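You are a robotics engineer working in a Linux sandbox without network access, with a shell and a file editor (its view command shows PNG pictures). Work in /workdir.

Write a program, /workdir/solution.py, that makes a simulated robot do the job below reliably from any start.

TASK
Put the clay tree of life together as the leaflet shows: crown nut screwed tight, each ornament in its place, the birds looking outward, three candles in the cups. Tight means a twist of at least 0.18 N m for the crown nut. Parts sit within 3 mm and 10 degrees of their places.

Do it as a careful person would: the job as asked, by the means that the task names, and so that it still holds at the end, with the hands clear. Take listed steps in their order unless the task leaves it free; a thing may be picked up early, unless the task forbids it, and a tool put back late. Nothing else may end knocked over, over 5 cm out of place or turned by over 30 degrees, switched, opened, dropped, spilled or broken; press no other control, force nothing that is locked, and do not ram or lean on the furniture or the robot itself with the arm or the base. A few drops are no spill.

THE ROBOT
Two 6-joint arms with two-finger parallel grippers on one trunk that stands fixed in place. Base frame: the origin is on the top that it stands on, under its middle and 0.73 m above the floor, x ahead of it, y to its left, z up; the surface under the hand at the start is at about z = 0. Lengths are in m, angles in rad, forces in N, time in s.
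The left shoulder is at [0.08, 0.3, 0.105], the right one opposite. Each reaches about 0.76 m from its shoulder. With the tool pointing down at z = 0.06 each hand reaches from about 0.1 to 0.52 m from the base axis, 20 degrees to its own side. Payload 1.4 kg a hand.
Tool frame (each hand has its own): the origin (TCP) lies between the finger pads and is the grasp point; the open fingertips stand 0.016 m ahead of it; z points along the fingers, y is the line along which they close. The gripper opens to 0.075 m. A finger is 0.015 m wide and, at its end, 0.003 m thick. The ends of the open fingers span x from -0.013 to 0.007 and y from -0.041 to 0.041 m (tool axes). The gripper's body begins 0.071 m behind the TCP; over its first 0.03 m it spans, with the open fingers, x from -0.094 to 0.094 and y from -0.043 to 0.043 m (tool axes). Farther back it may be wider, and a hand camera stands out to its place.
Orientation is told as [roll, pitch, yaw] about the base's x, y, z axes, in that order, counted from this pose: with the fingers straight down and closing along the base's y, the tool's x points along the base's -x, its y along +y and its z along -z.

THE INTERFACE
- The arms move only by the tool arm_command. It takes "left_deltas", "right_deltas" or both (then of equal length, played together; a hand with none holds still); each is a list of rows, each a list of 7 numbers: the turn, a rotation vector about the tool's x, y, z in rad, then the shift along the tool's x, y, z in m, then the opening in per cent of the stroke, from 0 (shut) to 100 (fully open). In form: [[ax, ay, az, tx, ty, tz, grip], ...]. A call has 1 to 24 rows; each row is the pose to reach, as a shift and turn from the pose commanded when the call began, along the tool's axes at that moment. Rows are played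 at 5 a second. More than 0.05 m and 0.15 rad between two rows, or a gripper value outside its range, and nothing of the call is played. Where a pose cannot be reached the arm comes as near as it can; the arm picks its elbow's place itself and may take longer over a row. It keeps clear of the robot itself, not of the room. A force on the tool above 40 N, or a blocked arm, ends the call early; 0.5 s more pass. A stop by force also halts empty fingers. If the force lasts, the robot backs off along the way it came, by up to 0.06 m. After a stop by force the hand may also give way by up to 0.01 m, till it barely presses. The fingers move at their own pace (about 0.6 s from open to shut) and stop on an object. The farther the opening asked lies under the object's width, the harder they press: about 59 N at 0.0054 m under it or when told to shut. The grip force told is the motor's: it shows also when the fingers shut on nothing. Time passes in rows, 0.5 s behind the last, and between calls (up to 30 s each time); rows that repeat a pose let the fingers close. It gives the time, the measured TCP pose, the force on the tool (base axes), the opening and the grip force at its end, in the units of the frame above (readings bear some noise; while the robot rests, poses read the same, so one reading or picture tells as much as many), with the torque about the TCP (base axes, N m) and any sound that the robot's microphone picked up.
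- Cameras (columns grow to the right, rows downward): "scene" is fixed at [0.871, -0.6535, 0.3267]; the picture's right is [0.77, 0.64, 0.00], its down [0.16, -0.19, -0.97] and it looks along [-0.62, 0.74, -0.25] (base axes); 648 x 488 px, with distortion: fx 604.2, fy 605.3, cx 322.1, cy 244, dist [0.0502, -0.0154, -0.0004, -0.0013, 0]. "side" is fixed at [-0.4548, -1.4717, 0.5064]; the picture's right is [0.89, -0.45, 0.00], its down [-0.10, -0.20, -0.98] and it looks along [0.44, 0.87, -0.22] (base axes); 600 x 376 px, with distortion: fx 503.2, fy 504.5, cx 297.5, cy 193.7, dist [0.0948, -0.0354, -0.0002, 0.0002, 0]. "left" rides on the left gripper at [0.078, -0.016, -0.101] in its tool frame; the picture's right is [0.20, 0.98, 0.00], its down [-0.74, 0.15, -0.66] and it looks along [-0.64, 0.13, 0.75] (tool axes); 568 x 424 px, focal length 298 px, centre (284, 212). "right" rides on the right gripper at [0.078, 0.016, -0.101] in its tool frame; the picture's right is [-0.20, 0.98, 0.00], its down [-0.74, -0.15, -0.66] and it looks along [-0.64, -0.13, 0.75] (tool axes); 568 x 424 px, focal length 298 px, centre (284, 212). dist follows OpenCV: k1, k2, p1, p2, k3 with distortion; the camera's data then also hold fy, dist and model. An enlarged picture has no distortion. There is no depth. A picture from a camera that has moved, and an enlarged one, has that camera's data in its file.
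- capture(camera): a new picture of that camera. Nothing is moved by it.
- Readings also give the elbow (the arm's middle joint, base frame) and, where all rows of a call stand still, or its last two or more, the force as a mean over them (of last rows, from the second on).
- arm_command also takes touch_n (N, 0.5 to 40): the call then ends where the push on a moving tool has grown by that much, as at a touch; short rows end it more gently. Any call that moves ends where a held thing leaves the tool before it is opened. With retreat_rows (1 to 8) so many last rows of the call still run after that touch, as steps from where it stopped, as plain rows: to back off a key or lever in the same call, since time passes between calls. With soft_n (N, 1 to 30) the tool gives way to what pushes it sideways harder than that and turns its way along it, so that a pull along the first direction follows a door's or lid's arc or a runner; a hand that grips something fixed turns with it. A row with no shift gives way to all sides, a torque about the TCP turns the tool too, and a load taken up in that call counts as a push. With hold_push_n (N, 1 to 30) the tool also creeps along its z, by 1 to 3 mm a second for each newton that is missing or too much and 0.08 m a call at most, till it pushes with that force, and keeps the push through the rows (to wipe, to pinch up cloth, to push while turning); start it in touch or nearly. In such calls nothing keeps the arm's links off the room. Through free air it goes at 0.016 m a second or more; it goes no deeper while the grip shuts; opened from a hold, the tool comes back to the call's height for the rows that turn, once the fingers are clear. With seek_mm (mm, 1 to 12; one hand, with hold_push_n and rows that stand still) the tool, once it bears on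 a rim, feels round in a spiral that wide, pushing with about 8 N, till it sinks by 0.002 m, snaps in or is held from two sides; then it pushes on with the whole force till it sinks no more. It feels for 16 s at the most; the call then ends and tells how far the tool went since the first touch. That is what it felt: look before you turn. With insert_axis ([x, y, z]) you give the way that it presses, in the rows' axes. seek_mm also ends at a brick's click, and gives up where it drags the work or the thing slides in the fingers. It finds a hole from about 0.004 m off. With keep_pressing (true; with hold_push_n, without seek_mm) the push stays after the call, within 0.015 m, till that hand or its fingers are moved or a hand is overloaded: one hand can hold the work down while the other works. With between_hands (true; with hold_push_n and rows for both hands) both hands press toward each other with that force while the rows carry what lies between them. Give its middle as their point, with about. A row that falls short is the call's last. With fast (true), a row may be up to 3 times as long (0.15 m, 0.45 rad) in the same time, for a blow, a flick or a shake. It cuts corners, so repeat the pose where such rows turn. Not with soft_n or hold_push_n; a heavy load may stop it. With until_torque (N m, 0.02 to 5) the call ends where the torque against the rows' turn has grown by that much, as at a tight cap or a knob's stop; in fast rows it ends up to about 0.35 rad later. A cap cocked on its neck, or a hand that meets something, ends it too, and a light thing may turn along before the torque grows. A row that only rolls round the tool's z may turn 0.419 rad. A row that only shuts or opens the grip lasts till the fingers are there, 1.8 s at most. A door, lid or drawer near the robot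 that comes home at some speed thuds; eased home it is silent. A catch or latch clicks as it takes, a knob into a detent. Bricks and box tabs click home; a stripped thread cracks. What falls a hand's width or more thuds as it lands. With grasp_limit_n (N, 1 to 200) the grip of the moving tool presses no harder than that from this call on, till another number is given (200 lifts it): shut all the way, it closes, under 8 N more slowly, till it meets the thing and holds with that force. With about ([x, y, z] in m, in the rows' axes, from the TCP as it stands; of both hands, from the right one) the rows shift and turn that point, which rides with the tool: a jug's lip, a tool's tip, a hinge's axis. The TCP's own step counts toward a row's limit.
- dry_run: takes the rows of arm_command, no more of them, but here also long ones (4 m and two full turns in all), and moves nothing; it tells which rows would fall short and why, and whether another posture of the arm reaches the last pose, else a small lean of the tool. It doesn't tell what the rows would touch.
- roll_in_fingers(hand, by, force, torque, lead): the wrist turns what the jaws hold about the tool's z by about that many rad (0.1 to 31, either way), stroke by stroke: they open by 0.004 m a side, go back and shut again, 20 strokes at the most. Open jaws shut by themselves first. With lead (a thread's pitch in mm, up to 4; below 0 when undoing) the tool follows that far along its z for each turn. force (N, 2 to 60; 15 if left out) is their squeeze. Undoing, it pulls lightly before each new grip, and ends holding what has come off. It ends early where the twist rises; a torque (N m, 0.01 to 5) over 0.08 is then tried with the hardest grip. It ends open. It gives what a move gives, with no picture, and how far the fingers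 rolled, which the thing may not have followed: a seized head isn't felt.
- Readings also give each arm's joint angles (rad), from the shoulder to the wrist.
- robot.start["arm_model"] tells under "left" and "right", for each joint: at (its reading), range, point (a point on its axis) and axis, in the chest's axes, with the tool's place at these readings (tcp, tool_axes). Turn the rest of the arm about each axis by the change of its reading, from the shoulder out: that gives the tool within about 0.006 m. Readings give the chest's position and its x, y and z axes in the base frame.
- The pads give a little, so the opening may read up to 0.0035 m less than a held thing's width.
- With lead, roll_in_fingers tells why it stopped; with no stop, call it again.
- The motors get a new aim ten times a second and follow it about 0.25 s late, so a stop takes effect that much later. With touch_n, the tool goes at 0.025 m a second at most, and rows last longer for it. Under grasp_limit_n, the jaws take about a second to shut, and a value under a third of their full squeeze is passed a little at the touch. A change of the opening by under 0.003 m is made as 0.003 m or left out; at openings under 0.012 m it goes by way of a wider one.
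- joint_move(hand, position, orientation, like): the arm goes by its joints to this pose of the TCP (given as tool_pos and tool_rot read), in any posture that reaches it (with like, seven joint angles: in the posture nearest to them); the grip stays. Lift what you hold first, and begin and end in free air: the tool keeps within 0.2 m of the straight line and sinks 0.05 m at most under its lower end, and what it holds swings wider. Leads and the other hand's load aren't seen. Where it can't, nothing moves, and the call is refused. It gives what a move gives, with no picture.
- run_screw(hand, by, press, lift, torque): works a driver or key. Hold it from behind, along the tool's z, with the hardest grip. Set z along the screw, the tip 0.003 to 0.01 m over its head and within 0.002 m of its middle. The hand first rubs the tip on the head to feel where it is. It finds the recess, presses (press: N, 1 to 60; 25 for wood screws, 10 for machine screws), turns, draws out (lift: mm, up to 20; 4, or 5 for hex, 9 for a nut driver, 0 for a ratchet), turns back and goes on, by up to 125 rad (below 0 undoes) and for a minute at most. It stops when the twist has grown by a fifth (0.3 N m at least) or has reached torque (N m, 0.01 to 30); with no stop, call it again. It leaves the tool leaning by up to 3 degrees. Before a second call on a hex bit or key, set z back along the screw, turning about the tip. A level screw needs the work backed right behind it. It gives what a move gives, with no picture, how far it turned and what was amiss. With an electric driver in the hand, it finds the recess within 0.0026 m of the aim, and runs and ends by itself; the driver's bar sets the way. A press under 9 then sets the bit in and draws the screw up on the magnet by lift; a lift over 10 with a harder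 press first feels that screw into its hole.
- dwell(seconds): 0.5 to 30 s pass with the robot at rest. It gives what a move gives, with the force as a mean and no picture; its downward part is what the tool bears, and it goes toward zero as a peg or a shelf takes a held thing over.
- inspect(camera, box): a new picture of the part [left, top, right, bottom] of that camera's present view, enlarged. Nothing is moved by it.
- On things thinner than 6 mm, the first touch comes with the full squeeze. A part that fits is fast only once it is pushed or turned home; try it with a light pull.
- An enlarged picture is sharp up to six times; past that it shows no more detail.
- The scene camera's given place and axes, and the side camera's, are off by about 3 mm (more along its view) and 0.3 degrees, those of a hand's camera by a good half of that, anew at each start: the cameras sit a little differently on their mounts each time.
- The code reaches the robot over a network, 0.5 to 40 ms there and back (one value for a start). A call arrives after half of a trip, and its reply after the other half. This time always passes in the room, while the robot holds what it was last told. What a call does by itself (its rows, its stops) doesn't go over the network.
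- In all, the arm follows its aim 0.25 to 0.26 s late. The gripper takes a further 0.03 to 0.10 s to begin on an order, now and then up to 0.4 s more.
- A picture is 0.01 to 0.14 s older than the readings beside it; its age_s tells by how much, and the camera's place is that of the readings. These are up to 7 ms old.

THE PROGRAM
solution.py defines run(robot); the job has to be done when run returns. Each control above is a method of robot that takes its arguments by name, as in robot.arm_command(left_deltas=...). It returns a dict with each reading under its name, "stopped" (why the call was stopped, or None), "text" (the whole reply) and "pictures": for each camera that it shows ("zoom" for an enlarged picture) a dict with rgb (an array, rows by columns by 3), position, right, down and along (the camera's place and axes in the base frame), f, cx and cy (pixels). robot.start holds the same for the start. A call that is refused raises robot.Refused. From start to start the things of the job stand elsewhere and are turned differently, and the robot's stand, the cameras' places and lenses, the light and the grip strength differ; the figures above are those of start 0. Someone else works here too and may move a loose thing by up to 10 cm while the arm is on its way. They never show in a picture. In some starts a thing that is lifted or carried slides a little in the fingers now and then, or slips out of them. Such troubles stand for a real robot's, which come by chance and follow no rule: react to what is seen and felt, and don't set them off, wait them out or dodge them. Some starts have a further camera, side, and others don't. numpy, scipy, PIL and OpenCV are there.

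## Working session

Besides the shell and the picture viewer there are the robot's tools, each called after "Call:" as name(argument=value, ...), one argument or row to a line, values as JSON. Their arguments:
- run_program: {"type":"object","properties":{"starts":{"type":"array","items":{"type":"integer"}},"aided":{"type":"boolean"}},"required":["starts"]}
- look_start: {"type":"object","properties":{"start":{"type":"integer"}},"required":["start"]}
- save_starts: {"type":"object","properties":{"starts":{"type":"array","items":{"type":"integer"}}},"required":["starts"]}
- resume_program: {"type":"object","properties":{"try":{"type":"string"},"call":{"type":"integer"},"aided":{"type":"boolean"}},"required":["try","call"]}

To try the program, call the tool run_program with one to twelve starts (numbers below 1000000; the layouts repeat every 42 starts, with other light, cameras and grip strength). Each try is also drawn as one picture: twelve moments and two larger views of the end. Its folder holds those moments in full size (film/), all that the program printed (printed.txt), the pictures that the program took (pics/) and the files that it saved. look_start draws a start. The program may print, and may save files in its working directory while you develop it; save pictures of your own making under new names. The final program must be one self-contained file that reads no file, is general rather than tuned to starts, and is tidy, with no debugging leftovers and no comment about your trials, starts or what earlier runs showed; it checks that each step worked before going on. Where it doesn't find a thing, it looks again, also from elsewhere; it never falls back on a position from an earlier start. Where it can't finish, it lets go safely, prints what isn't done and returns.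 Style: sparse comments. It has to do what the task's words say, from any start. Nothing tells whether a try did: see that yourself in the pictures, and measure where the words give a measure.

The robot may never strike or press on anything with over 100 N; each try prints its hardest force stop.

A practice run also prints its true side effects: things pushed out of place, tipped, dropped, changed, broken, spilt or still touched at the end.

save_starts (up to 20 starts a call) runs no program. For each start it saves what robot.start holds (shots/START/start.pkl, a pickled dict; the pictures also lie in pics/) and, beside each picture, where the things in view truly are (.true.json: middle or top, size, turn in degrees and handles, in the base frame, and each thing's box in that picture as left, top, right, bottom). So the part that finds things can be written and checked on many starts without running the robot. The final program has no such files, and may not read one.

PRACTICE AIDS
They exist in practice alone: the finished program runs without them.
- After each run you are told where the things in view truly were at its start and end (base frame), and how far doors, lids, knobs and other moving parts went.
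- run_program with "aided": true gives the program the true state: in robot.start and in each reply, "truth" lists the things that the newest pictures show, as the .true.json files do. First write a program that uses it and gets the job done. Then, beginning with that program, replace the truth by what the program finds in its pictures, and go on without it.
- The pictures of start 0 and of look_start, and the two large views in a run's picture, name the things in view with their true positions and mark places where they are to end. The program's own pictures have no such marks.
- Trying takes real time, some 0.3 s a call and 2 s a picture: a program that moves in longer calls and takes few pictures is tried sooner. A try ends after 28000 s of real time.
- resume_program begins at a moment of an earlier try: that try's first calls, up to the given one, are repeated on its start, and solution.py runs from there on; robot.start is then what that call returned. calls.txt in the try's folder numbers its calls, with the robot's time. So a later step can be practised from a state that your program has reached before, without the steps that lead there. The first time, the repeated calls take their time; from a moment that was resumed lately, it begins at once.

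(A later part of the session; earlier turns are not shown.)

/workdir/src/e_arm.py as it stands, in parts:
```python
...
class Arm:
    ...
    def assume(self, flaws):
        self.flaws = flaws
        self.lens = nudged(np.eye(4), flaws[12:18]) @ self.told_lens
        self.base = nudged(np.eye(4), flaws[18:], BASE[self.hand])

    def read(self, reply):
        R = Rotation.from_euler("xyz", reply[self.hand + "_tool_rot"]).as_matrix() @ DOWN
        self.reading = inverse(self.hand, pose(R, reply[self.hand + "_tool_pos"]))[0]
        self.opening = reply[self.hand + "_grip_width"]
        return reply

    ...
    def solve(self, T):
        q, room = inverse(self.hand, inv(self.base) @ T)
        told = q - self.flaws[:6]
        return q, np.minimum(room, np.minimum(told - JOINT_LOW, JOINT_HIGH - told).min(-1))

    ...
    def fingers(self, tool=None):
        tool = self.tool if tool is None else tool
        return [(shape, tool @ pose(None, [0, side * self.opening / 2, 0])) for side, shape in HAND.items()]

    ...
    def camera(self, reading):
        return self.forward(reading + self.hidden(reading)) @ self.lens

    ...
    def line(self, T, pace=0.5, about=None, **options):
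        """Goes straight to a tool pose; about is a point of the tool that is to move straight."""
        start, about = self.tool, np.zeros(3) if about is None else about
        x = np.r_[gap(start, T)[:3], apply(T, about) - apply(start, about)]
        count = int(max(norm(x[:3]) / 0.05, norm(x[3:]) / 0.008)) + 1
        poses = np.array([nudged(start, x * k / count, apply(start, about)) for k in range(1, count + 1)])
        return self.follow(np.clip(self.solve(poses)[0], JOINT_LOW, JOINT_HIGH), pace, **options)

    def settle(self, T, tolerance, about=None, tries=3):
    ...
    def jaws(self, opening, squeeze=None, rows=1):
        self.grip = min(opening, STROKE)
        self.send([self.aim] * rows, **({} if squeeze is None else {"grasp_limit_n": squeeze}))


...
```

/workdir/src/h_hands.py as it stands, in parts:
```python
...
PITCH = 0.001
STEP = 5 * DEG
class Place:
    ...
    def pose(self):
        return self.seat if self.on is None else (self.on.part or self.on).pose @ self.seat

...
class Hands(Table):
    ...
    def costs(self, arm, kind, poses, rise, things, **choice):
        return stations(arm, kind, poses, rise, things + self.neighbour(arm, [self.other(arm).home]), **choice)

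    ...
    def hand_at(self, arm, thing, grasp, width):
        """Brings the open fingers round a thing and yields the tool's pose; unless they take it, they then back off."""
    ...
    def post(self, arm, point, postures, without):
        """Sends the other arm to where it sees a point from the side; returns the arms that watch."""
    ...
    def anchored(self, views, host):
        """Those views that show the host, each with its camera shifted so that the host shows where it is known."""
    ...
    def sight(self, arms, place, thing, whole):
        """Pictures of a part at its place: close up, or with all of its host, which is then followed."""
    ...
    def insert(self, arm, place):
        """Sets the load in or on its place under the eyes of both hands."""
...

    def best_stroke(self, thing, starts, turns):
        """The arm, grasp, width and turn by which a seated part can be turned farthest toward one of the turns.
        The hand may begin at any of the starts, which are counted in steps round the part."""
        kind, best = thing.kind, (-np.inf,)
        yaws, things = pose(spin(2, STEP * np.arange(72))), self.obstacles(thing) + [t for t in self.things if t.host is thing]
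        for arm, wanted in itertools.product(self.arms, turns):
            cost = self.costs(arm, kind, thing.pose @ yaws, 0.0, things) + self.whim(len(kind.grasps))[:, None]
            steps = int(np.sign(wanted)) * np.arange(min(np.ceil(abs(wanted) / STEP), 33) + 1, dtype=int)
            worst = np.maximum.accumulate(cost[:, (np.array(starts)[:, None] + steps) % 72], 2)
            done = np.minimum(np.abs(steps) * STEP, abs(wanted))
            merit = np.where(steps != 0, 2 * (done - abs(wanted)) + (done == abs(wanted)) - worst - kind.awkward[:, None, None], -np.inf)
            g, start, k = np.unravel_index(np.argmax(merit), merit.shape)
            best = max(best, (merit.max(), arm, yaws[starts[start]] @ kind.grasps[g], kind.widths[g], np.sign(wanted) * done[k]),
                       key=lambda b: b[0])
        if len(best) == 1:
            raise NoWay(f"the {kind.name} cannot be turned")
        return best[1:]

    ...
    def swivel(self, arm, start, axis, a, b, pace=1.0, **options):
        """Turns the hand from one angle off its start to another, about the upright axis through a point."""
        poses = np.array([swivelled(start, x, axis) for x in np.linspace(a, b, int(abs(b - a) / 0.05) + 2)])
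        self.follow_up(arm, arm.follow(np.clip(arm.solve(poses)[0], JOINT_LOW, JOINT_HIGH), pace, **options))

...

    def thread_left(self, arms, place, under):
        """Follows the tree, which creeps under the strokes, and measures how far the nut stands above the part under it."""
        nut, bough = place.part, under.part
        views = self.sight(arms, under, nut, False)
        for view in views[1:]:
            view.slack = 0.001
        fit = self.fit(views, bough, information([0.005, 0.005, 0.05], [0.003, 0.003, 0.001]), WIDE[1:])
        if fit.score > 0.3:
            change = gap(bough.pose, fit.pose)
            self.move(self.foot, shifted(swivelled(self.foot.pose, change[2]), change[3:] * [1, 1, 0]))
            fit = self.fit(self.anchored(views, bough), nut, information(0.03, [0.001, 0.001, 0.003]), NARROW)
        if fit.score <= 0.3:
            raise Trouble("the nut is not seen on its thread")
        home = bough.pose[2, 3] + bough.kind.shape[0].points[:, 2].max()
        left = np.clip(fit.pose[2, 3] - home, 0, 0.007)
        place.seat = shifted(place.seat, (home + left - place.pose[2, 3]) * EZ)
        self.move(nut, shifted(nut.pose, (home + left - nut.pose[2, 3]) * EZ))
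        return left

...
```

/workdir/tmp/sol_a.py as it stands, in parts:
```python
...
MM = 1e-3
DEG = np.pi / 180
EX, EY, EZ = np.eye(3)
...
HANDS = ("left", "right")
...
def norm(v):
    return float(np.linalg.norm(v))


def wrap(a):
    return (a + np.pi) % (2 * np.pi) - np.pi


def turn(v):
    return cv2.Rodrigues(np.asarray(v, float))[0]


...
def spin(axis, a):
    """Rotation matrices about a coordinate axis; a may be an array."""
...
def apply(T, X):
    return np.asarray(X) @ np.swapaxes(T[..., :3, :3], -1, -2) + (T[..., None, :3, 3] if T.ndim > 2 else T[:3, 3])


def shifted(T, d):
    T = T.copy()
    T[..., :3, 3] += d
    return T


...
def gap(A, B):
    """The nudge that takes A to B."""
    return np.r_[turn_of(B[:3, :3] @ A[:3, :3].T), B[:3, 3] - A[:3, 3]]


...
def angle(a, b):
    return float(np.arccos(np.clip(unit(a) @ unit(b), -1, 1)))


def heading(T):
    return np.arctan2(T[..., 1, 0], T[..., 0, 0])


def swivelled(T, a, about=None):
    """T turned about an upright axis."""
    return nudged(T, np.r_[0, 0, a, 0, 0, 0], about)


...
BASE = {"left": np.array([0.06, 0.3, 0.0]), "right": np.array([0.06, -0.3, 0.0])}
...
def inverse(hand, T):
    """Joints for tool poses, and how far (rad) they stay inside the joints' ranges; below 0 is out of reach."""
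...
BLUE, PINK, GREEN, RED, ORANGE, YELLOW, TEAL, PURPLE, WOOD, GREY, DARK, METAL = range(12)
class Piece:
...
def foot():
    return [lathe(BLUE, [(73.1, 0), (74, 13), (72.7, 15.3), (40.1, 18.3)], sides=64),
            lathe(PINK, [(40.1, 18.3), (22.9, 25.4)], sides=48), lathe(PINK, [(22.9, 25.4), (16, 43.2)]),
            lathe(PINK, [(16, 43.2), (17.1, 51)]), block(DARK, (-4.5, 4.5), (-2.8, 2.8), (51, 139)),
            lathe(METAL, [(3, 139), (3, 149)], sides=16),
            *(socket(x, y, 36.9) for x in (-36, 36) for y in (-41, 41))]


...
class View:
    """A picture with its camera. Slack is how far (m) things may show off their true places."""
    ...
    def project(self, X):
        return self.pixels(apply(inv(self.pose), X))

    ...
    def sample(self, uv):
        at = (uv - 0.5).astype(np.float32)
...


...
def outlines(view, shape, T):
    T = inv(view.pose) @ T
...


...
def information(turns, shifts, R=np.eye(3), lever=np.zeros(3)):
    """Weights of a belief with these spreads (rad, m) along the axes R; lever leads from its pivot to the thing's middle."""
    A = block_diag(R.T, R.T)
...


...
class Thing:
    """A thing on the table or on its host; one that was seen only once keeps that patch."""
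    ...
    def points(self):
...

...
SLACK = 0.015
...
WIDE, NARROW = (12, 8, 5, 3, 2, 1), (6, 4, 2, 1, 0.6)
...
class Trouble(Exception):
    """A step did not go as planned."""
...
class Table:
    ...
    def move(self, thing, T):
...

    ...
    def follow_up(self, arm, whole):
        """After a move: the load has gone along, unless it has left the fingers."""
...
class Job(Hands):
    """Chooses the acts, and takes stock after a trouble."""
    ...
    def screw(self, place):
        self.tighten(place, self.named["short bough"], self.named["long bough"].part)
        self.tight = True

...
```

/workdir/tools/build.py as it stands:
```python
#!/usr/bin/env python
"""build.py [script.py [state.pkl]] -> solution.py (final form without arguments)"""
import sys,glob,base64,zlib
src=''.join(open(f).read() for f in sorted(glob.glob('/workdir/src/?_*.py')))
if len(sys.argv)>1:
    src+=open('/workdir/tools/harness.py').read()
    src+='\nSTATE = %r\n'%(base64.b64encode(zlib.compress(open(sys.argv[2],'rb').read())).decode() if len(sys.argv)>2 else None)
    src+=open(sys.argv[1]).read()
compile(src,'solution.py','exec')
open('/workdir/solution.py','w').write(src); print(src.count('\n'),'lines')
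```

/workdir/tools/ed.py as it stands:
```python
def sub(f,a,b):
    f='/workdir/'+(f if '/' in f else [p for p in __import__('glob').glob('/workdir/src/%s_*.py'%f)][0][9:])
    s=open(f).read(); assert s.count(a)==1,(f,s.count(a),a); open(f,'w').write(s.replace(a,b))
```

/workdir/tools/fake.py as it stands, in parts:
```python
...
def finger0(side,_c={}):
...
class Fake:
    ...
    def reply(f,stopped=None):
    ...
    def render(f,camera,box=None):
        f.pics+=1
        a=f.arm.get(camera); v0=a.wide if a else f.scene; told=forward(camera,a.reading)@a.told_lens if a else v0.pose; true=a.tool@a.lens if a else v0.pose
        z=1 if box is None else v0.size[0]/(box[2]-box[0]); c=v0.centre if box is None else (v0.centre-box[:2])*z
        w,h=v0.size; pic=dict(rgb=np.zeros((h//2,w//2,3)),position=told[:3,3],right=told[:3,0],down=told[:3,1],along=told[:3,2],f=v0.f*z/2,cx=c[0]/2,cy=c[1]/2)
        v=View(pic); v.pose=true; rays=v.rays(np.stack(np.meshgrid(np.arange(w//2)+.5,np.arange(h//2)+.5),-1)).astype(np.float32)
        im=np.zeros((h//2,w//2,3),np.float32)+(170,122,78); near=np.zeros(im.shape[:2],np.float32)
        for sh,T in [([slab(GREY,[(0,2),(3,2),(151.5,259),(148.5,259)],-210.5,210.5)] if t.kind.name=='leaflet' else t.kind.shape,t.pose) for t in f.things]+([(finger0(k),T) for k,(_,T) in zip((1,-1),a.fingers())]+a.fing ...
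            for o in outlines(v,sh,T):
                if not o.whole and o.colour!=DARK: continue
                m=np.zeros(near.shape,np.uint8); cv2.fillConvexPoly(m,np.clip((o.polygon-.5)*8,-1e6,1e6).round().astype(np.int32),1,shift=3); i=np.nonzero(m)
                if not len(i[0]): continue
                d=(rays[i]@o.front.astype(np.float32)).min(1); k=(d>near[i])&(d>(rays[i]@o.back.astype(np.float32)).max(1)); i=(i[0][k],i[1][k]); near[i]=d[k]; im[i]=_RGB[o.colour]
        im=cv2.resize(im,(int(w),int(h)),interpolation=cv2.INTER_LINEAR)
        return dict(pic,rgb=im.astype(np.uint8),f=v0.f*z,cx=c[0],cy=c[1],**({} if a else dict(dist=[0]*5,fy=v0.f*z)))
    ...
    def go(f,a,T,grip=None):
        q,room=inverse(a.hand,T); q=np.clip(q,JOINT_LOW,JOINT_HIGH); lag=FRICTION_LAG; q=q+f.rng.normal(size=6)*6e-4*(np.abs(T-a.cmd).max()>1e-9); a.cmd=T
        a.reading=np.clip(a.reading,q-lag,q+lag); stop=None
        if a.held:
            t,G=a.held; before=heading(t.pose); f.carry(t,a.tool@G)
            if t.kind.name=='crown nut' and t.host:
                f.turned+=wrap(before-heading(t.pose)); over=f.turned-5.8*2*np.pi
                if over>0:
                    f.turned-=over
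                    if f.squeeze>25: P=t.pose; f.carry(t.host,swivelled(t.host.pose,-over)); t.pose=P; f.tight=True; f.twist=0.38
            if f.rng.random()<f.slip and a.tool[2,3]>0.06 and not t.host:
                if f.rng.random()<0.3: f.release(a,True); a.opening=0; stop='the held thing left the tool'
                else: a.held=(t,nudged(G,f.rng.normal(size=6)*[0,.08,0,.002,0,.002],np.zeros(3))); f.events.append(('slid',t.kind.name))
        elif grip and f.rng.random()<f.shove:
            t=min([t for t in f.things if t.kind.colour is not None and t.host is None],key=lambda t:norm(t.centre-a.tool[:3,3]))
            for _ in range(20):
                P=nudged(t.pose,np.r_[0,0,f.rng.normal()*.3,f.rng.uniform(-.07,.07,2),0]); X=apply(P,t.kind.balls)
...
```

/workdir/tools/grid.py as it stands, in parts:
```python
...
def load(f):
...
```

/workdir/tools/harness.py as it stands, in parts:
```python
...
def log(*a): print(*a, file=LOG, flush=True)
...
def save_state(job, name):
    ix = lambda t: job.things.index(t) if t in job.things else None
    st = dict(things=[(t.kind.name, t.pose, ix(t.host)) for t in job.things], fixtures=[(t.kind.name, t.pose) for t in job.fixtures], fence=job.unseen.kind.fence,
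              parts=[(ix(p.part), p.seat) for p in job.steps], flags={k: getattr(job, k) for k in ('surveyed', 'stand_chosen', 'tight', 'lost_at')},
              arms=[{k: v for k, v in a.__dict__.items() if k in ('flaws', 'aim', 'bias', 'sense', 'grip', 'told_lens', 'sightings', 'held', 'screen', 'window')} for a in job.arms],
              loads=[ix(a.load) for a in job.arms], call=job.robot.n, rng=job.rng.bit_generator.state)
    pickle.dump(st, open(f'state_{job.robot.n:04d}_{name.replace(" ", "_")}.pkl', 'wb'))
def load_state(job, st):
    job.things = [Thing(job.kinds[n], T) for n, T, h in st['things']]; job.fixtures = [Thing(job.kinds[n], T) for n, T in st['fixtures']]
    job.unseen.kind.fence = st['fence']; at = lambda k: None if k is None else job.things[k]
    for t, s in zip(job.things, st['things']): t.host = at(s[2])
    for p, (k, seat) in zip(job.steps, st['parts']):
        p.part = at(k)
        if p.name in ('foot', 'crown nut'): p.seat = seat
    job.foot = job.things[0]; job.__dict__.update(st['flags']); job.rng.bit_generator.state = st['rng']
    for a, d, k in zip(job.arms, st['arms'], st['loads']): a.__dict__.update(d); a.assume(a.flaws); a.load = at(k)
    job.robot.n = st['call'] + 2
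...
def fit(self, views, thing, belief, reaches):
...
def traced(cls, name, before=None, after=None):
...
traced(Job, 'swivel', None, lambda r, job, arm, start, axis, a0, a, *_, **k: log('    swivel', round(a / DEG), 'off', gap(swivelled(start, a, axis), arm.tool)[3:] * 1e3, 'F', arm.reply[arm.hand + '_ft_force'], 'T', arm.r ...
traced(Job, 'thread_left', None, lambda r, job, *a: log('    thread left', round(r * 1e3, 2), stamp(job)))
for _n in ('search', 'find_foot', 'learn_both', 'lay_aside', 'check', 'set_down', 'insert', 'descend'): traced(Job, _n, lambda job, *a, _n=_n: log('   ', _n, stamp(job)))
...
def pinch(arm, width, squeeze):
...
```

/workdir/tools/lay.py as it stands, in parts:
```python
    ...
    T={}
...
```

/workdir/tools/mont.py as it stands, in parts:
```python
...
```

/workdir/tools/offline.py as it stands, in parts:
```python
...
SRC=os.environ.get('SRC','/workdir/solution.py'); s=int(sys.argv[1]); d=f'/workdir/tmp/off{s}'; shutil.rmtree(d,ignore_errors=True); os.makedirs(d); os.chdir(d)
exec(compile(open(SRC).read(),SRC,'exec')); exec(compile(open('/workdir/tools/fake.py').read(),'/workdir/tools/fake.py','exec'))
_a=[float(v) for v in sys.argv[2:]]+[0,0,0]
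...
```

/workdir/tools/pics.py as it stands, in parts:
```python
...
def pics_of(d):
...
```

View /workdir/tmp/m1.png

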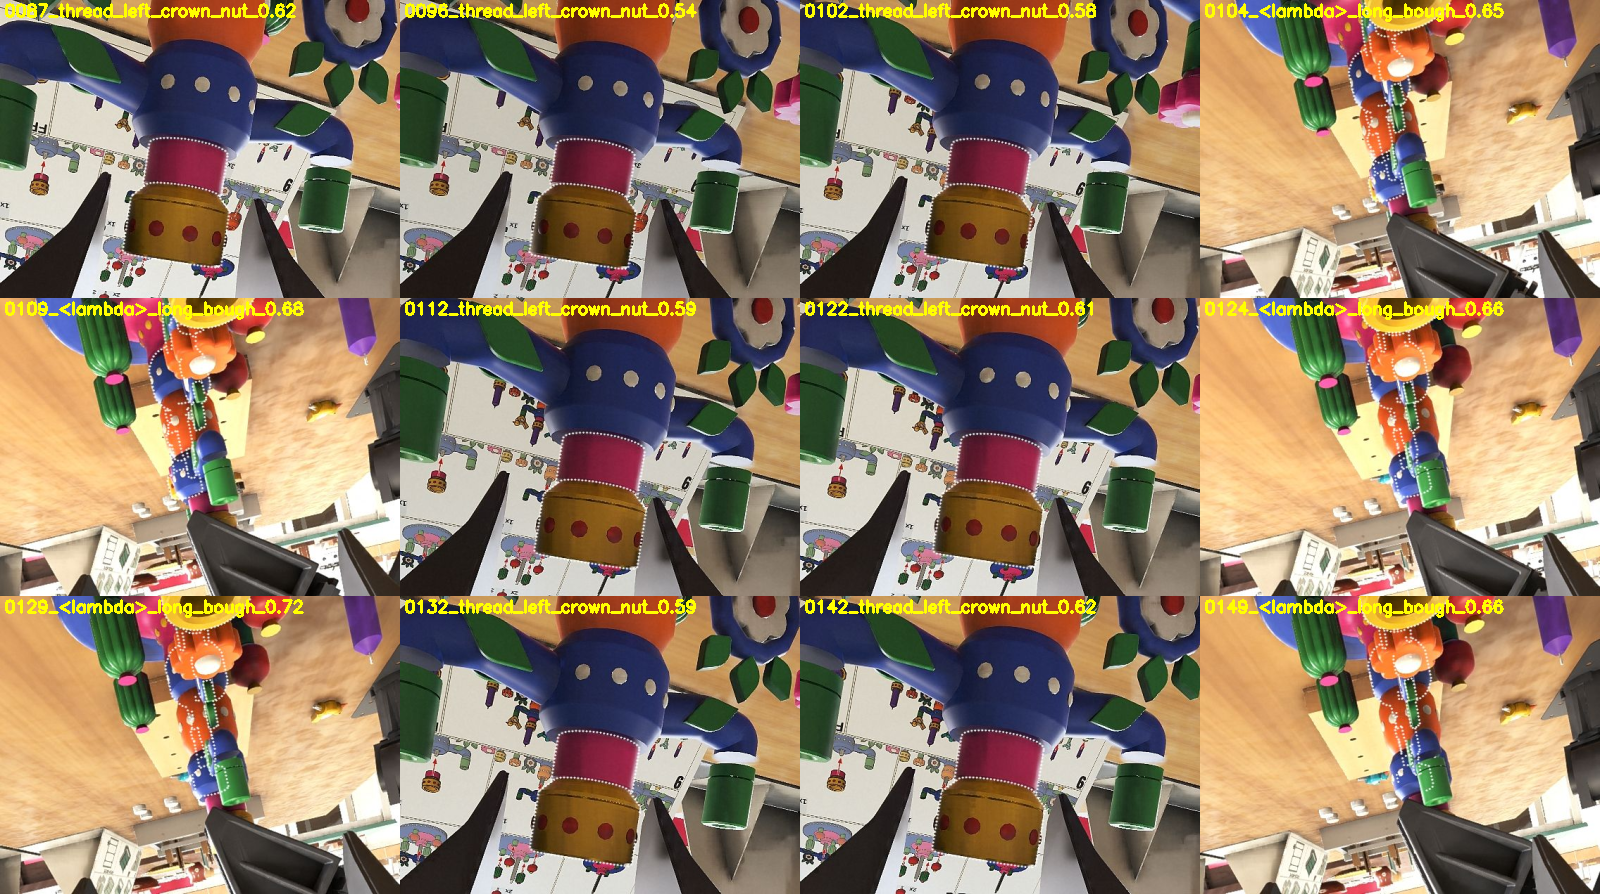

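```bash
cd /workdir && cat > tools/runs.py <<'E'
# exec after tools/dev.py: replay helpers
import json,pickle,glob,os
from pics import pics_of
class _Stub:
    class Refused(Exception): pass
    def __init__(s,start=0): s.start=pickle.load(open(f'/workdir/shots/{start}/start.pkl','rb')); s.n=0
    def capture(s,camera): return s.start
def rundir(n): return sorted(glob.glob(f'/workdir/runs/{int(n):03d}_*'))[0] if str(n).isdigit() else n
def job_of(statefile):
    st=pickle.load(open(statefile,'rb')); job=Job(_Stub())
    job.things=[Thing(job.kinds[n],T) for n,T,h in st['things']]; job.fixtures=[Thing(job.kinds[n],T) for n,T in st['fixtures']]
    job.unseen.kind.fence=st['fence']; at=lambda k: None if k is None else job.things[k]
    for t,s in zip(job.things,st['things']): t.host=at(s[2])
    for p,(k,seat) in zip(job.steps,st['parts']):
        p.part=at(k)
        if p.name in('foot','crown nut'): p.seat=seat
    job.foot=job.things[0]; job.__dict__.update(st['flags']); job.rng.bit_generator.state=st['rng']
    for a,d,k in zip(job.arms,st['arms'],st['loads']):
        a.__dict__.update(d); a.assume(a.flaws); a.load=at(k); a.reading=inverse(a.hand,a.aim)[0]; a.opening=a.grip
    return job
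def view_of(job,run,call,hand=None,opening=None):
    cs,fs=pics_of(rundir(run)); cs=cs[len(cs)-len(fs):]; f=fs[cs.index(call)]
    pic=json.load(open(f[:-3]+'json')); pic['rgb']=cv2.imread(f)[:,:,::-1]; v=View(pic)
    if hand is None: hand=min((0,1),key=lambda k:norm(v.pose[:3,3]-BASE[HANDS[k]]))
    a=job.arms[hand]; a.reading=inverse(a.hand,v.pose@inv(a.told_lens))[0]; v.pose=a.camera(a.reading)
    if opening is not None: a.opening=opening
    v.hands=[o for shape,T in a.fingers() for o in outlines(v,shape,T)]
    return v
E
cat > tmp/t1.py <<'E'
exec(open('/workdir/tools/dev.py').read()); exec(open('/workdir/tools/runs.py').read())
job=job_of('runs/024_start35/state_0406_screw_crown_nut.pkl'); b=job.named['short bough'].part; nut=job.named['crown nut'].part
ims=[]
for c,left in ((416,6.1),(422,5.8),(429,5.4),(549,.2),(563,.2),(575,.2)):
    v=view_of(job,25,c,0,0.045)
    f=job.fit([v],b,information([0.005,0.005,0.1],[0.005,0.005,0.002]),WIDE); 
    P=f.pose@pose(None,[0,0,.026+left*MM-0.0002])
    a=np.radians(np.arange(-180,180,1.)); z=np.arange(16,35,.2)*MM
    X=np.stack(np.broadcast_arrays(0.015*np.cos(a),0.015*np.sin(a),z[:,None]),-1)
    im=v.sample(v.project(apply(P,X))); e=apply(inv(P),v.pose[:3,3]); print(c,f.score,np.degrees(np.arctan2(e[1],e[0])))
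    ims.append(cv2.resize(im[::-1,:,::-1].astype(np.uint8),None,fx=4,fy=1.5))
cv2.imwrite('tmp/m1.png',np.vstack(ims))
E
python tmp/t1.py
```

```text
416 0.6498564218962064 -70.66394647471397
422 0.6680601408118778 -71.2653467483014
429 0.6641309694228958 -70.74690419113135
549 0.6431992445307367 -71.48429340307584
563 0.6391742640535839 -61.28310551301532
575 0.6525411555949453 -59.01650834677638
```

View /workdir/tmp/m1.png

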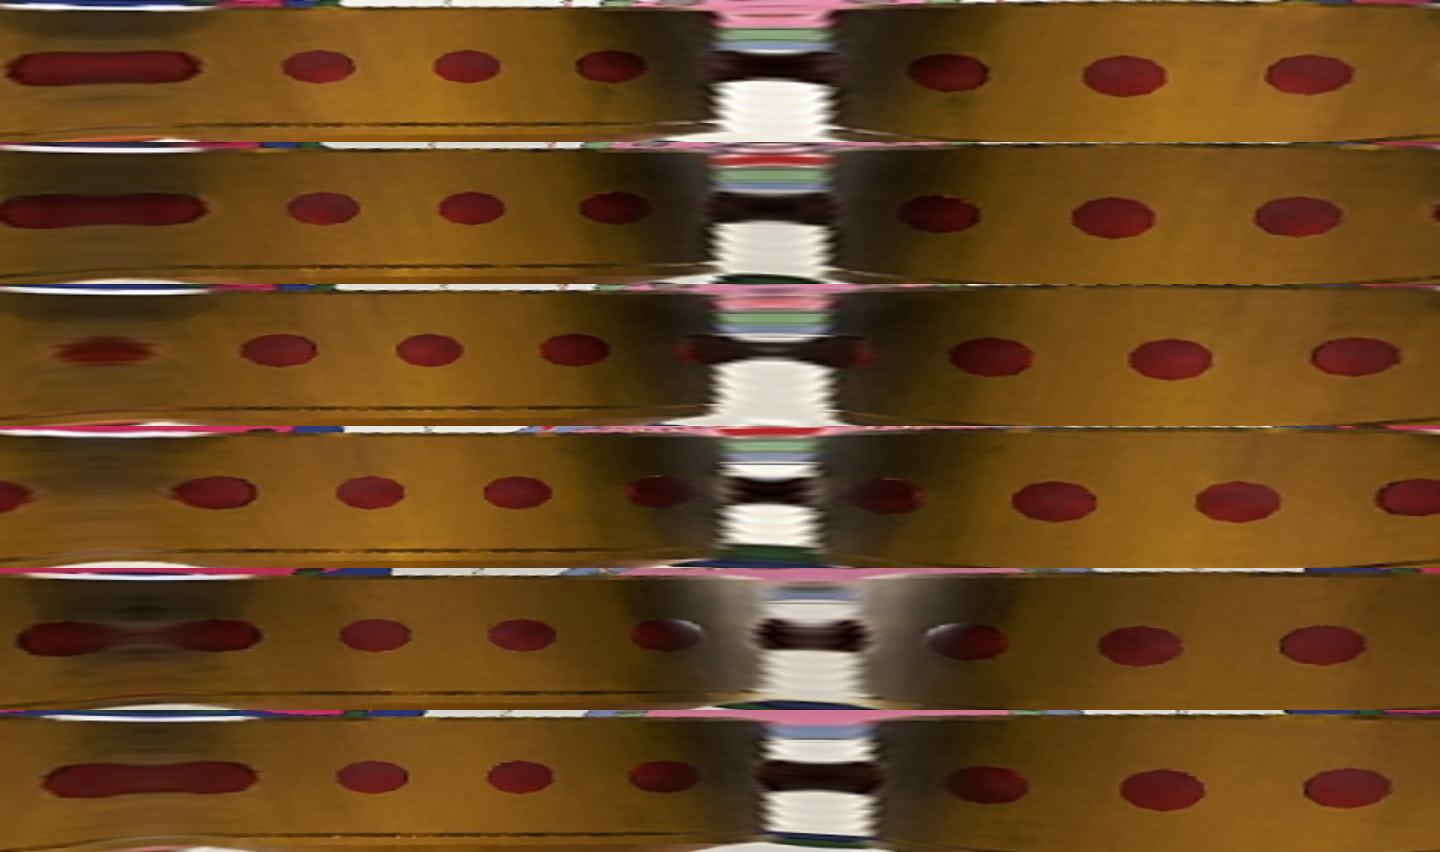

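```bash
cd /workdir && cat > tmp/edit1.py <<'E'
import sys; sys.path.insert(0,'tools')
from ed import sub
s=open('src/h_hands.py').read()
i=s.index("    def thread_left(self")
s=s[:i]+'''    def follow_crown(self, arms, place, under):
        """Pictures of the nut, anchored on the part under it. The tree creeps as the nut is turned, and is followed."""
        bough, views = under.part, self.sight(arms, under, place.part, False)
        for view in views[1:]:
            view.slack = 0.001
        fit = self.fit(views, bough, information([0.005, 0.005, 0.1], [0.003, 0.003, 0.001]), WIDE)
        if fit.score < 0.3:
            raise Trouble(f"the {under.name} is not where it was")
        change = gap(bough.pose, fit.pose)
        self.move(self.foot, shifted(swivelled(self.foot.pose, change[2]), change[3:] * [1, 1, 0]))
        return self.anchored(views, bough)

    def thread_left(self, arms, place, under):
        """Measures how far the nut stands above the part under it."""
        nut, home = place.part, under.pose[2, 3] + under.kind.shape[0].points[:, 2].max()
        fit = self.fit(self.follow_crown(arms, place, under), nut, information(0.03, [0.001, 0.001, 0.003]), NARROW)
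        if fit.score < 0.3:
            raise Trouble("the nut is not seen on its thread")
        left = np.clip(fit.pose[2, 3] - home, 0, 0.007)
        place.seat = shifted(place.seat, (home + left - place.pose[2, 3]) * EZ)
        self.move(nut, shifted(nut.pose, (home + left - nut.pose[2, 3]) * EZ))
        return left

    def nut_dots(self, arm, place, under):
        """The ten red dots round the nut as a wave in the frame of the part under it: its phase is ten times their turn."""
        for view in self.follow_crown([arm], place, under):
            frame = pose(under.part.pose[:3, :3], [*under.part.pose[:2, 3], place.pose[2, 3]])
            eye = apply(inv(frame), view.pose[:3, 3])
            a, z = np.meshgrid(np.arctan2(eye[1], eye[0]) + np.arange(-36, 36) * DEG, [0.025, 0.026, 0.027])
            rgb = view.sample(view.project(apply(frame, np.stack([0.015 * np.cos(a), 0.015 * np.sin(a), z], -1))))
            return np.mean((1 - rgb[..., 1] / (rgb[..., 0] + 1)) * np.exp(10j * a))
        return 0j

    def tighten(self, place, under):
        """Runs the nut down in long strokes with a light grip, and the last of the way in short steps."""
        nut, left = place.part, 0.007
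        arm, grasp, width, by = self.best_stroke(nut, range(72), [-33 * STEP], 0.008)
        with self.hand_at(arm, nut, grasp, width) as start:
            drop, axis = -by / (2 * np.pi) * PITCH, nut.pose[:3, 3]
            sweep = arm.solve(np.array([swivelled(start, a, axis) for a in np.linspace(0, by, 9)]))[0]
            arms = self.post(arm, nut.centre - 0.012 * EZ, sweep, nut)
            for count in range(int(9 * PITCH / drop)):
                seen = self.thread_left(arms, place, under)
                if count * drop > 2.5 * PITCH and seen > 5.3 * PITCH:
                    nut.host = place.part = None
                    break
                left = min(seen, left - drop / 2)
                start, axis = shifted(start, nut.pose[:3, 3] - axis), nut.pose[:3, 3]
                self.follow_up(arm, arm.settle(start, 0.0012, tries=1))
                if left > drop + 0.65 * PITCH:
                    self.pinch(arm, width, 8)
                    self.swivel(arm, shifted(start, -0.003 * EZ), axis, 0, by, free=False)
                elif self.firm_up(arm, place, under, start, width, by):
                    return
                arm.jaws(width + SLACK)
                self.swivel(arm, start, axis, by, 0)
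        raise Trouble("the nut does not get tight")

    def firm_up(self, arm, place, under, start, width, by):
        """One stroke in short steps with the hardest grip, bearing down so that the foot holds on the table.
        Tells whether the nut has come to a stand on its thread, so that the fingers slip or the tree turns along."""
        axis, angles = place.part.pose[:3, 3], np.linspace(0, by, int(-by / (12 * DEG)) + 2)
        self.pinch(arm, width, 200)
        dots, twist, stands = self.nut_dots(arm, place, under), 0.0, 0
        try:
            for a, b in zip(angles, angles[1:]):
                self.swivel(arm, shifted(start, -0.006 * EZ), axis, a, b, 0.6, free=False)
                torque = arm.reply[arm.hand + "_wrist_torque"][2]
                before, dots, twist = dots, self.nut_dots(arm, place, under), max(twist, torque)
                clear = min(abs(before), abs(dots)) > 0.03
                stands += abs(np.angle(dots / before)) / 10 < 0.4 * (a - b) if clear else torque > 0.3
                if stands >= (2 if twist > 0.28 else 4):
                    return True
            return False
        finally:
            arm.line(arm.tool, free=False)
'''
s=s.replace('''def best_stroke(self, thing, starts, turns):''','''def best_stroke(self, thing, starts, turns, sink=0.0):''')
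s=s.replace("cost = self.costs(arm, kind, thing.pose @ yaws, 0.0, things)","cost = self.costs(arm, kind, shifted(thing.pose, -sink * EZ) @ yaws, sink, things)")
open('src/h_hands.py','w').write(s)
sub('i','self.tighten(place, self.named["short bough"], self.named["long bough"].part)','self.tighten(place, self.named["short bough"])')
h=open('tools/harness.py').read()
h=h.replace("traced(Job, 'thread_left',","traced(Job, 'nut_dots', None, lambda r, job, *a: log('    dots', round(abs(r), 3), round(np.angle(r) / DEG / 10, 1), 'tree', round(heading(job.foot.pose) / DEG, 1), job.foot.pose[:2, 3] * 1e3))\ntraced(Job, 'thread_left',")
open('tools/harness.py','w').write(h)
f=open('tools/fake.py').read()
f=f.replace("+([(finger0(k),T)","+[([Piece(RED,[(15.2*np.cos(a+b),15.2*np.sin(a+b),26+z) for b,z in((-.14,0),(.14,0),(0,2.2),(0,-2.2))]+[(14*np.cos(a),14*np.sin(a),26)]) for a in np.arange(10)*np.pi/5],t.pose) for t in f.things if t.kind.name=='crown nut']+([(finger0(k),T)")
open('tools/fake.py','w').write(f)
E
python tmp/edit1.py; python tools/build.py tmp/empty.py; for s in 2 3 6 7 15 18 31 33 34 37 38 39 40; do echo "== $s"; grep -E "^[a-z ]+: " tmp/b_a/$s.txt | uniq -c | cut -c1-110 | head -6; grep -E "Error|HITS" tmp/b_a/$s.txt | cut -c1-200; done; echo; for s in $(seq 0 41); do echo -n "$s:$(grep -c TROUBLE tmp/b_a/$s.log)/$(grep -o 'HITS [0-9]*' tmp/b_a/$s.txt | cut -c6-)/$(grep -o 'sim [0-9]*' tmp/b_a/$s.txt | cut -c5-) "; done
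```

```text
2413 lines
== 2
     13 teal bird: the teal bird cannot be reached
HITS 1 [(299.5, 'right', 'long bough', np.float64(-0.0136))]
== 3
     13 teal bird: the teal bird cannot be reached
HITS 0 []
== 6
      1 pink flower: the crown nut is not where it was
     12 pink flower: the pink flower cannot be reached
HITS 0 []
== 7
     13 orange flower: the orange flower cannot be reached
HITS 0 []
== 15
     13 yellow bird: the yellow bird cannot be reached
HITS 0 []
== 18
      1 crown nut: the crown nut is not where it was
     13 teal bird: the teal bird cannot be reached
HITS 0 []
== 31
      1 front right pomegranate: the pink flower is not where it was
     12 front right pomegranate: the pomegranate cannot be reached
HITS 0 []
== 33
      1 orange flower: no free way to the candle
     12 orange flower: the orange flower cannot be reached
HITS 4 [(284.2, 'right', 'table', np.float64(-0.0026)), (284.4, 'right', 'table', np.float64(-0.004)), (284.6, 'right', 'table', np.float64(-0.004)), (285.3, 'right', 'table', np.float64(-0.004))]
== 34
     13 yellow bird: the yellow bird cannot be reached
HITS 0 []
== 37
     13 front right pomegranate: the pomegranate cannot be reached
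HITS 0 []
== 38
      1 back left cactus: no free way to the cactus
     13 yellow bird: the yellow bird cannot be reached
HITS 0 []
== 39
     13 yellow bird: the yellow bird cannot be reached
HITS 0 []
== 40
     13 yellow bird: the yellow bird cannot be reached
HITS 0 []

0:0/0/894 1:0/0/934 2:14/1/904 3:13/0/815 4:2/0/871 5:0/0/902 6:13/0/677 7:13/0/579 8:3/0/875 9:1/0/944 10:0/0/886 11:10/0/915 12:0/0/864 13:0/0/869 14:4/47/1059 15:14/0/961 16:9/0/879 17:8/0/993 18:23/0/936 19:0/0/794 20:0/0/886 21:9/3/914 22:1/0/945 23:5/0/946 24:7/0/875 25:5/7/936 26:11/0/905 27:3/0/943 28:0/0/931 29:0/0/850 30:0/0/864 31:13/0/510 32:4/0/925 33:16/4/678 34:19/0/1014 35:0/0/836 36:5/0/1171 37:13/0/501 38:16/0/956 39:18/0/935 40:14/0/926 41:0/0/865 
```

```bash
cd /workdir && python tools/offline.py 35 | grep -v EVENTS; grep -E "dots|thread left|TROUBLE" tmp/off35/log.txt | tail -32 | cut -c1-100; python tools/build.py tmp/empty.py runs/024_start35/state_0406_screw_crown_nut.pkl
```

```text
crown nut: the nut is not seen on its thread
crown nut: no crown nut is to be found
crown nut: no crown nut is to be found
crown nut: the crown nut is not where it was
crown nut: no crown nut is to be found
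crown nut: no crown nut is to be found
crown nut: no crown nut is to be found
crown nut: no crown nut is to be found
crown nut: no crown nut is to be found
Not done: crown nut, teal bird, yellow bird, top candle, left candle, right candle, tightening the crown nut
[call 2169 t 3483 real 308] pics 1033
HITS 0 []
start 35 sim 3483 calls 1137 pics 1036 real 307
RESULT 35 FAIL ['crown nut', 'teal bird', 'yellow bird', 'top candle', 'left candle', 'right candle'] False
    thread left 3.73 [call 414 t 501 real 59]
    thread left 3.4 [call 420 t 512 real 60]
    thread left 2.99 [call 426 t 523 real 60]
    thread left 2.66 [call 432 t 535 real 61]
    thread left 2.35 [call 438 t 546 real 61]
    thread left 1.96 [call 444 t 557 real 62]
    thread left 1.62 [call 450 t 568 real 62]
    thread left 1.28 [call 456 t 579 real 63]
    thread left 0.92 [call 462 t 591 real 63]
    dots 0.157 12.3 tree -88.4 [312.7  32.3]
    dots 0.0 12.5 tree -88.3 [312.8  32.3]
    dots 0.0 -10.6 tree -88.3 [312.8  32.3]
    dots 0.0 13.3 tree -88.3 [312.8  32.3]
    dots 0.0 7.3 tree -88.4 [312.8  32.3]
    dots 0.001 2.0 tree -88.3 [312.8  32.4]
    dots 0.0 -1.1 tree -88.3 [312.8  32.4]
    dots 0.0 3.0 tree -88.3 [312.9  32.4]
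    dots 0.0 -4.3 tree -88.3 [312.9  32.5]
    dots 0.0 14.3 tree -88.3 [312.9  32.6]
    dots 0.0 -13.4 tree -88.3 [312.9  32.5]
    dots 0.0 -14.7 tree -88.3 [312.9  32.6]
  !! TROUBLE Trouble the nut is not seen on its thread ['work', 'screw', 'tighten', 'thread_left'] [
  !! TROUBLE Trouble no crown nut is to be found ['<module>', 'run', 'work', 'fill'] [call 708 t 100
  !! TROUBLE Trouble no crown nut is to be found ['<module>', 'run', 'work', 'fill'] [call 914 t 140
  !! TROUBLE Trouble the crown nut is not where it was ['carry', 'take', '__enter__', 'hand_at', 'lo
  !! TROUBLE Trouble no crown nut is to be found ['<module>', 'run', 'work', 'fill'] [call 1255 t 19
  !! TROUBLE Trouble no crown nut is to be found ['<module>', 'run', 'work', 'fill'] [call 1470 t 23
  !! TROUBLE NoWay no free way for the arm ['search', 'next_view', 'visit', 'travel', 'travel'] [cal
  !! TROUBLE Trouble no crown nut is to be found ['<module>', 'run', 'work', 'fill'] [call 1750 t 27
  !! TROUBLE NoWay no free way for the arm ['search', 'next_view', 'visit', 'travel', 'travel'] [cal
  !! TROUBLE Trouble no crown nut is to be found ['<module>', 'run', 'work', 'fill'] [call 1958 t 30
  !! TROUBLE Trouble no crown nut is to be found ['<module>', 'run', 'work', 'fill'] [call 2167 t 34
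2413 lines
```

```bash
cd /workdir && python - <<'E'
import sys; sys.path.insert(0,'tools')
from ed import sub
sub('tools/fake.py',"""                f.turned+=wrap(before-heading(t.pose)); over=f.turned-5.8*2*np.pi
""","""                f.turned+=wrap(before-heading(t.pose)); over=f.turned-5.8*2*np.pi
                t.pose=pose(spin(2,heading(t.pose)),[*t.host.pose[:2,3],max(.1382,.144-f.turned/2/np.pi*.001)])
""")
E
python tools/build.py tmp/empty.py; python tools/offline.py 35 | grep -v EVENTS; grep -E "dots|TROUBLE" tmp/off35/log.txt | tail -8 | cut -c1-100; python tools/build.py tmp/empty.py runs/024_start35/state_0406_screw_crown_nut.pkl
```

```text
2413 lines
The tree of life is put together.
[call 701 t 843 real 99] pics 320
HITS 0 []
start 35 sim 843 calls 382 pics 323 real 97
RESULT 35 OK [] True
    dots 0.16 16.0 tree -88.3 [312.8  32.3]
    dots 0.162 4.6 tree -88.3 [312.7  32.3]
    dots 0.157 -6.6 tree -88.3 [312.8  32.3]
    dots 0.158 -17.9 tree -88.4 [312.9  32.3]
    dots 0.16 6.9 tree -88.3 [312.8  32.4]
    dots 0.156 -1.7 tree -91.3 [312.8  32.5]
    dots 0.158 -1.8 tree -102.6 [312.9  32.5]
    dots 0.161 -2.1 tree -114.0 [312.9  32.5]
2413 lines
```

Call:
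resume_program(
  try="024_start35",
  call=406,
)

```text
start 35: the program ran to its end; ended at 1148 s after 412 calls; force stops 0; side effects: none; picture: runs/026_start35/film.png
truly, at the start (base frame, m): tree foot middle [0.307, 0.025, 0.075], turned -89.0 degrees; long bough middle [0.475, 0.262, 0.031], turned -95.0 degrees; trunk bead middle [0.459, -0.274, 0.018], turned -9.0 degrees; short bough middle [0.439, -0.109, 0.021], turned -166.0 degrees; clay cactus middle [0.135, 0.194, 0.026], turned -169.0 degrees; clay pomegranate middle [0.268, 0.424, 0.02], turned -46.0 degrees; clay flower middle [0.465, -0.015, 0.016], turned -59.0 degrees; clay bird middle [0.34, 0.454, 0.007], turned -121.0 degrees; clay bird middle [0.153, 0.317, 0.007], turned -143.0 degrees; clay flower middle [0.38, 0.209, 0.016], turned -171.0 degrees; clay cactus middle [0.4, 0.344, 0.026], turned 34.0 degrees; clay pomegranate middle [0.172, 0.336, 0.02], turned -19.0 degrees; purple candle middle [0.553, -0.252, 0.034], turned 141.0 degrees; purple candle middle [0.185, 0.048, 0.034], turned -27.0 degrees; purple candle middle [0.174, -0.383, 0.034], turned 48.0 degrees; crown nut middle [0.2, -0.13, 0.017], turned -4.0 degrees
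truly, at the end (base frame, m): tree foot middle [0.318, -0.016, 0.075], turned -100.0 degrees; long bough middle [0.318, -0.015, 0.081], turned 82.0 degrees; trunk bead middle [0.318, -0.016, 0.094], turned 27.0 degrees; short bough middle [0.318, -0.016, 0.133], turned 79.0 degrees; clay cactus middle [0.365, 0.013, 0.047], turned -174.0 degrees; clay pomegranate middle [0.284, 0.027, 0.041], turned -103.0 degrees; clay flower middle [0.306, -0.105, 0.085], turned -53.0 degrees; clay bird middle [0.328, 0.031, 0.163], turned 79.0 degrees; clay bird middle [0.31, -0.063, 0.163], turned -100.0 degrees; clay flower middle [0.329, 0.074, 0.085], turned 110.0 degrees; clay cactus middle [0.352, -0.058, 0.047], turned 20.0 degrees; clay pomegranate middle [0.272, -0.044, 0.041], turned 159.0 degrees; purple candle middle [0.299, -0.149, 0.122], turned 162.0 degrees; purple candle middle [0.318, -0.016, 0.19], turned -51.0 degrees; purple candle middle [0.335, 0.119, 0.122], turned 111.0 degrees; crown nut middle [0.318, -0.016, 0.155], turned -30.0 degrees
yellow bird: the yellow bird is not seen on its seat
The tree of life is put together.
[call 818 t 1148 real 1220] pics 151
```

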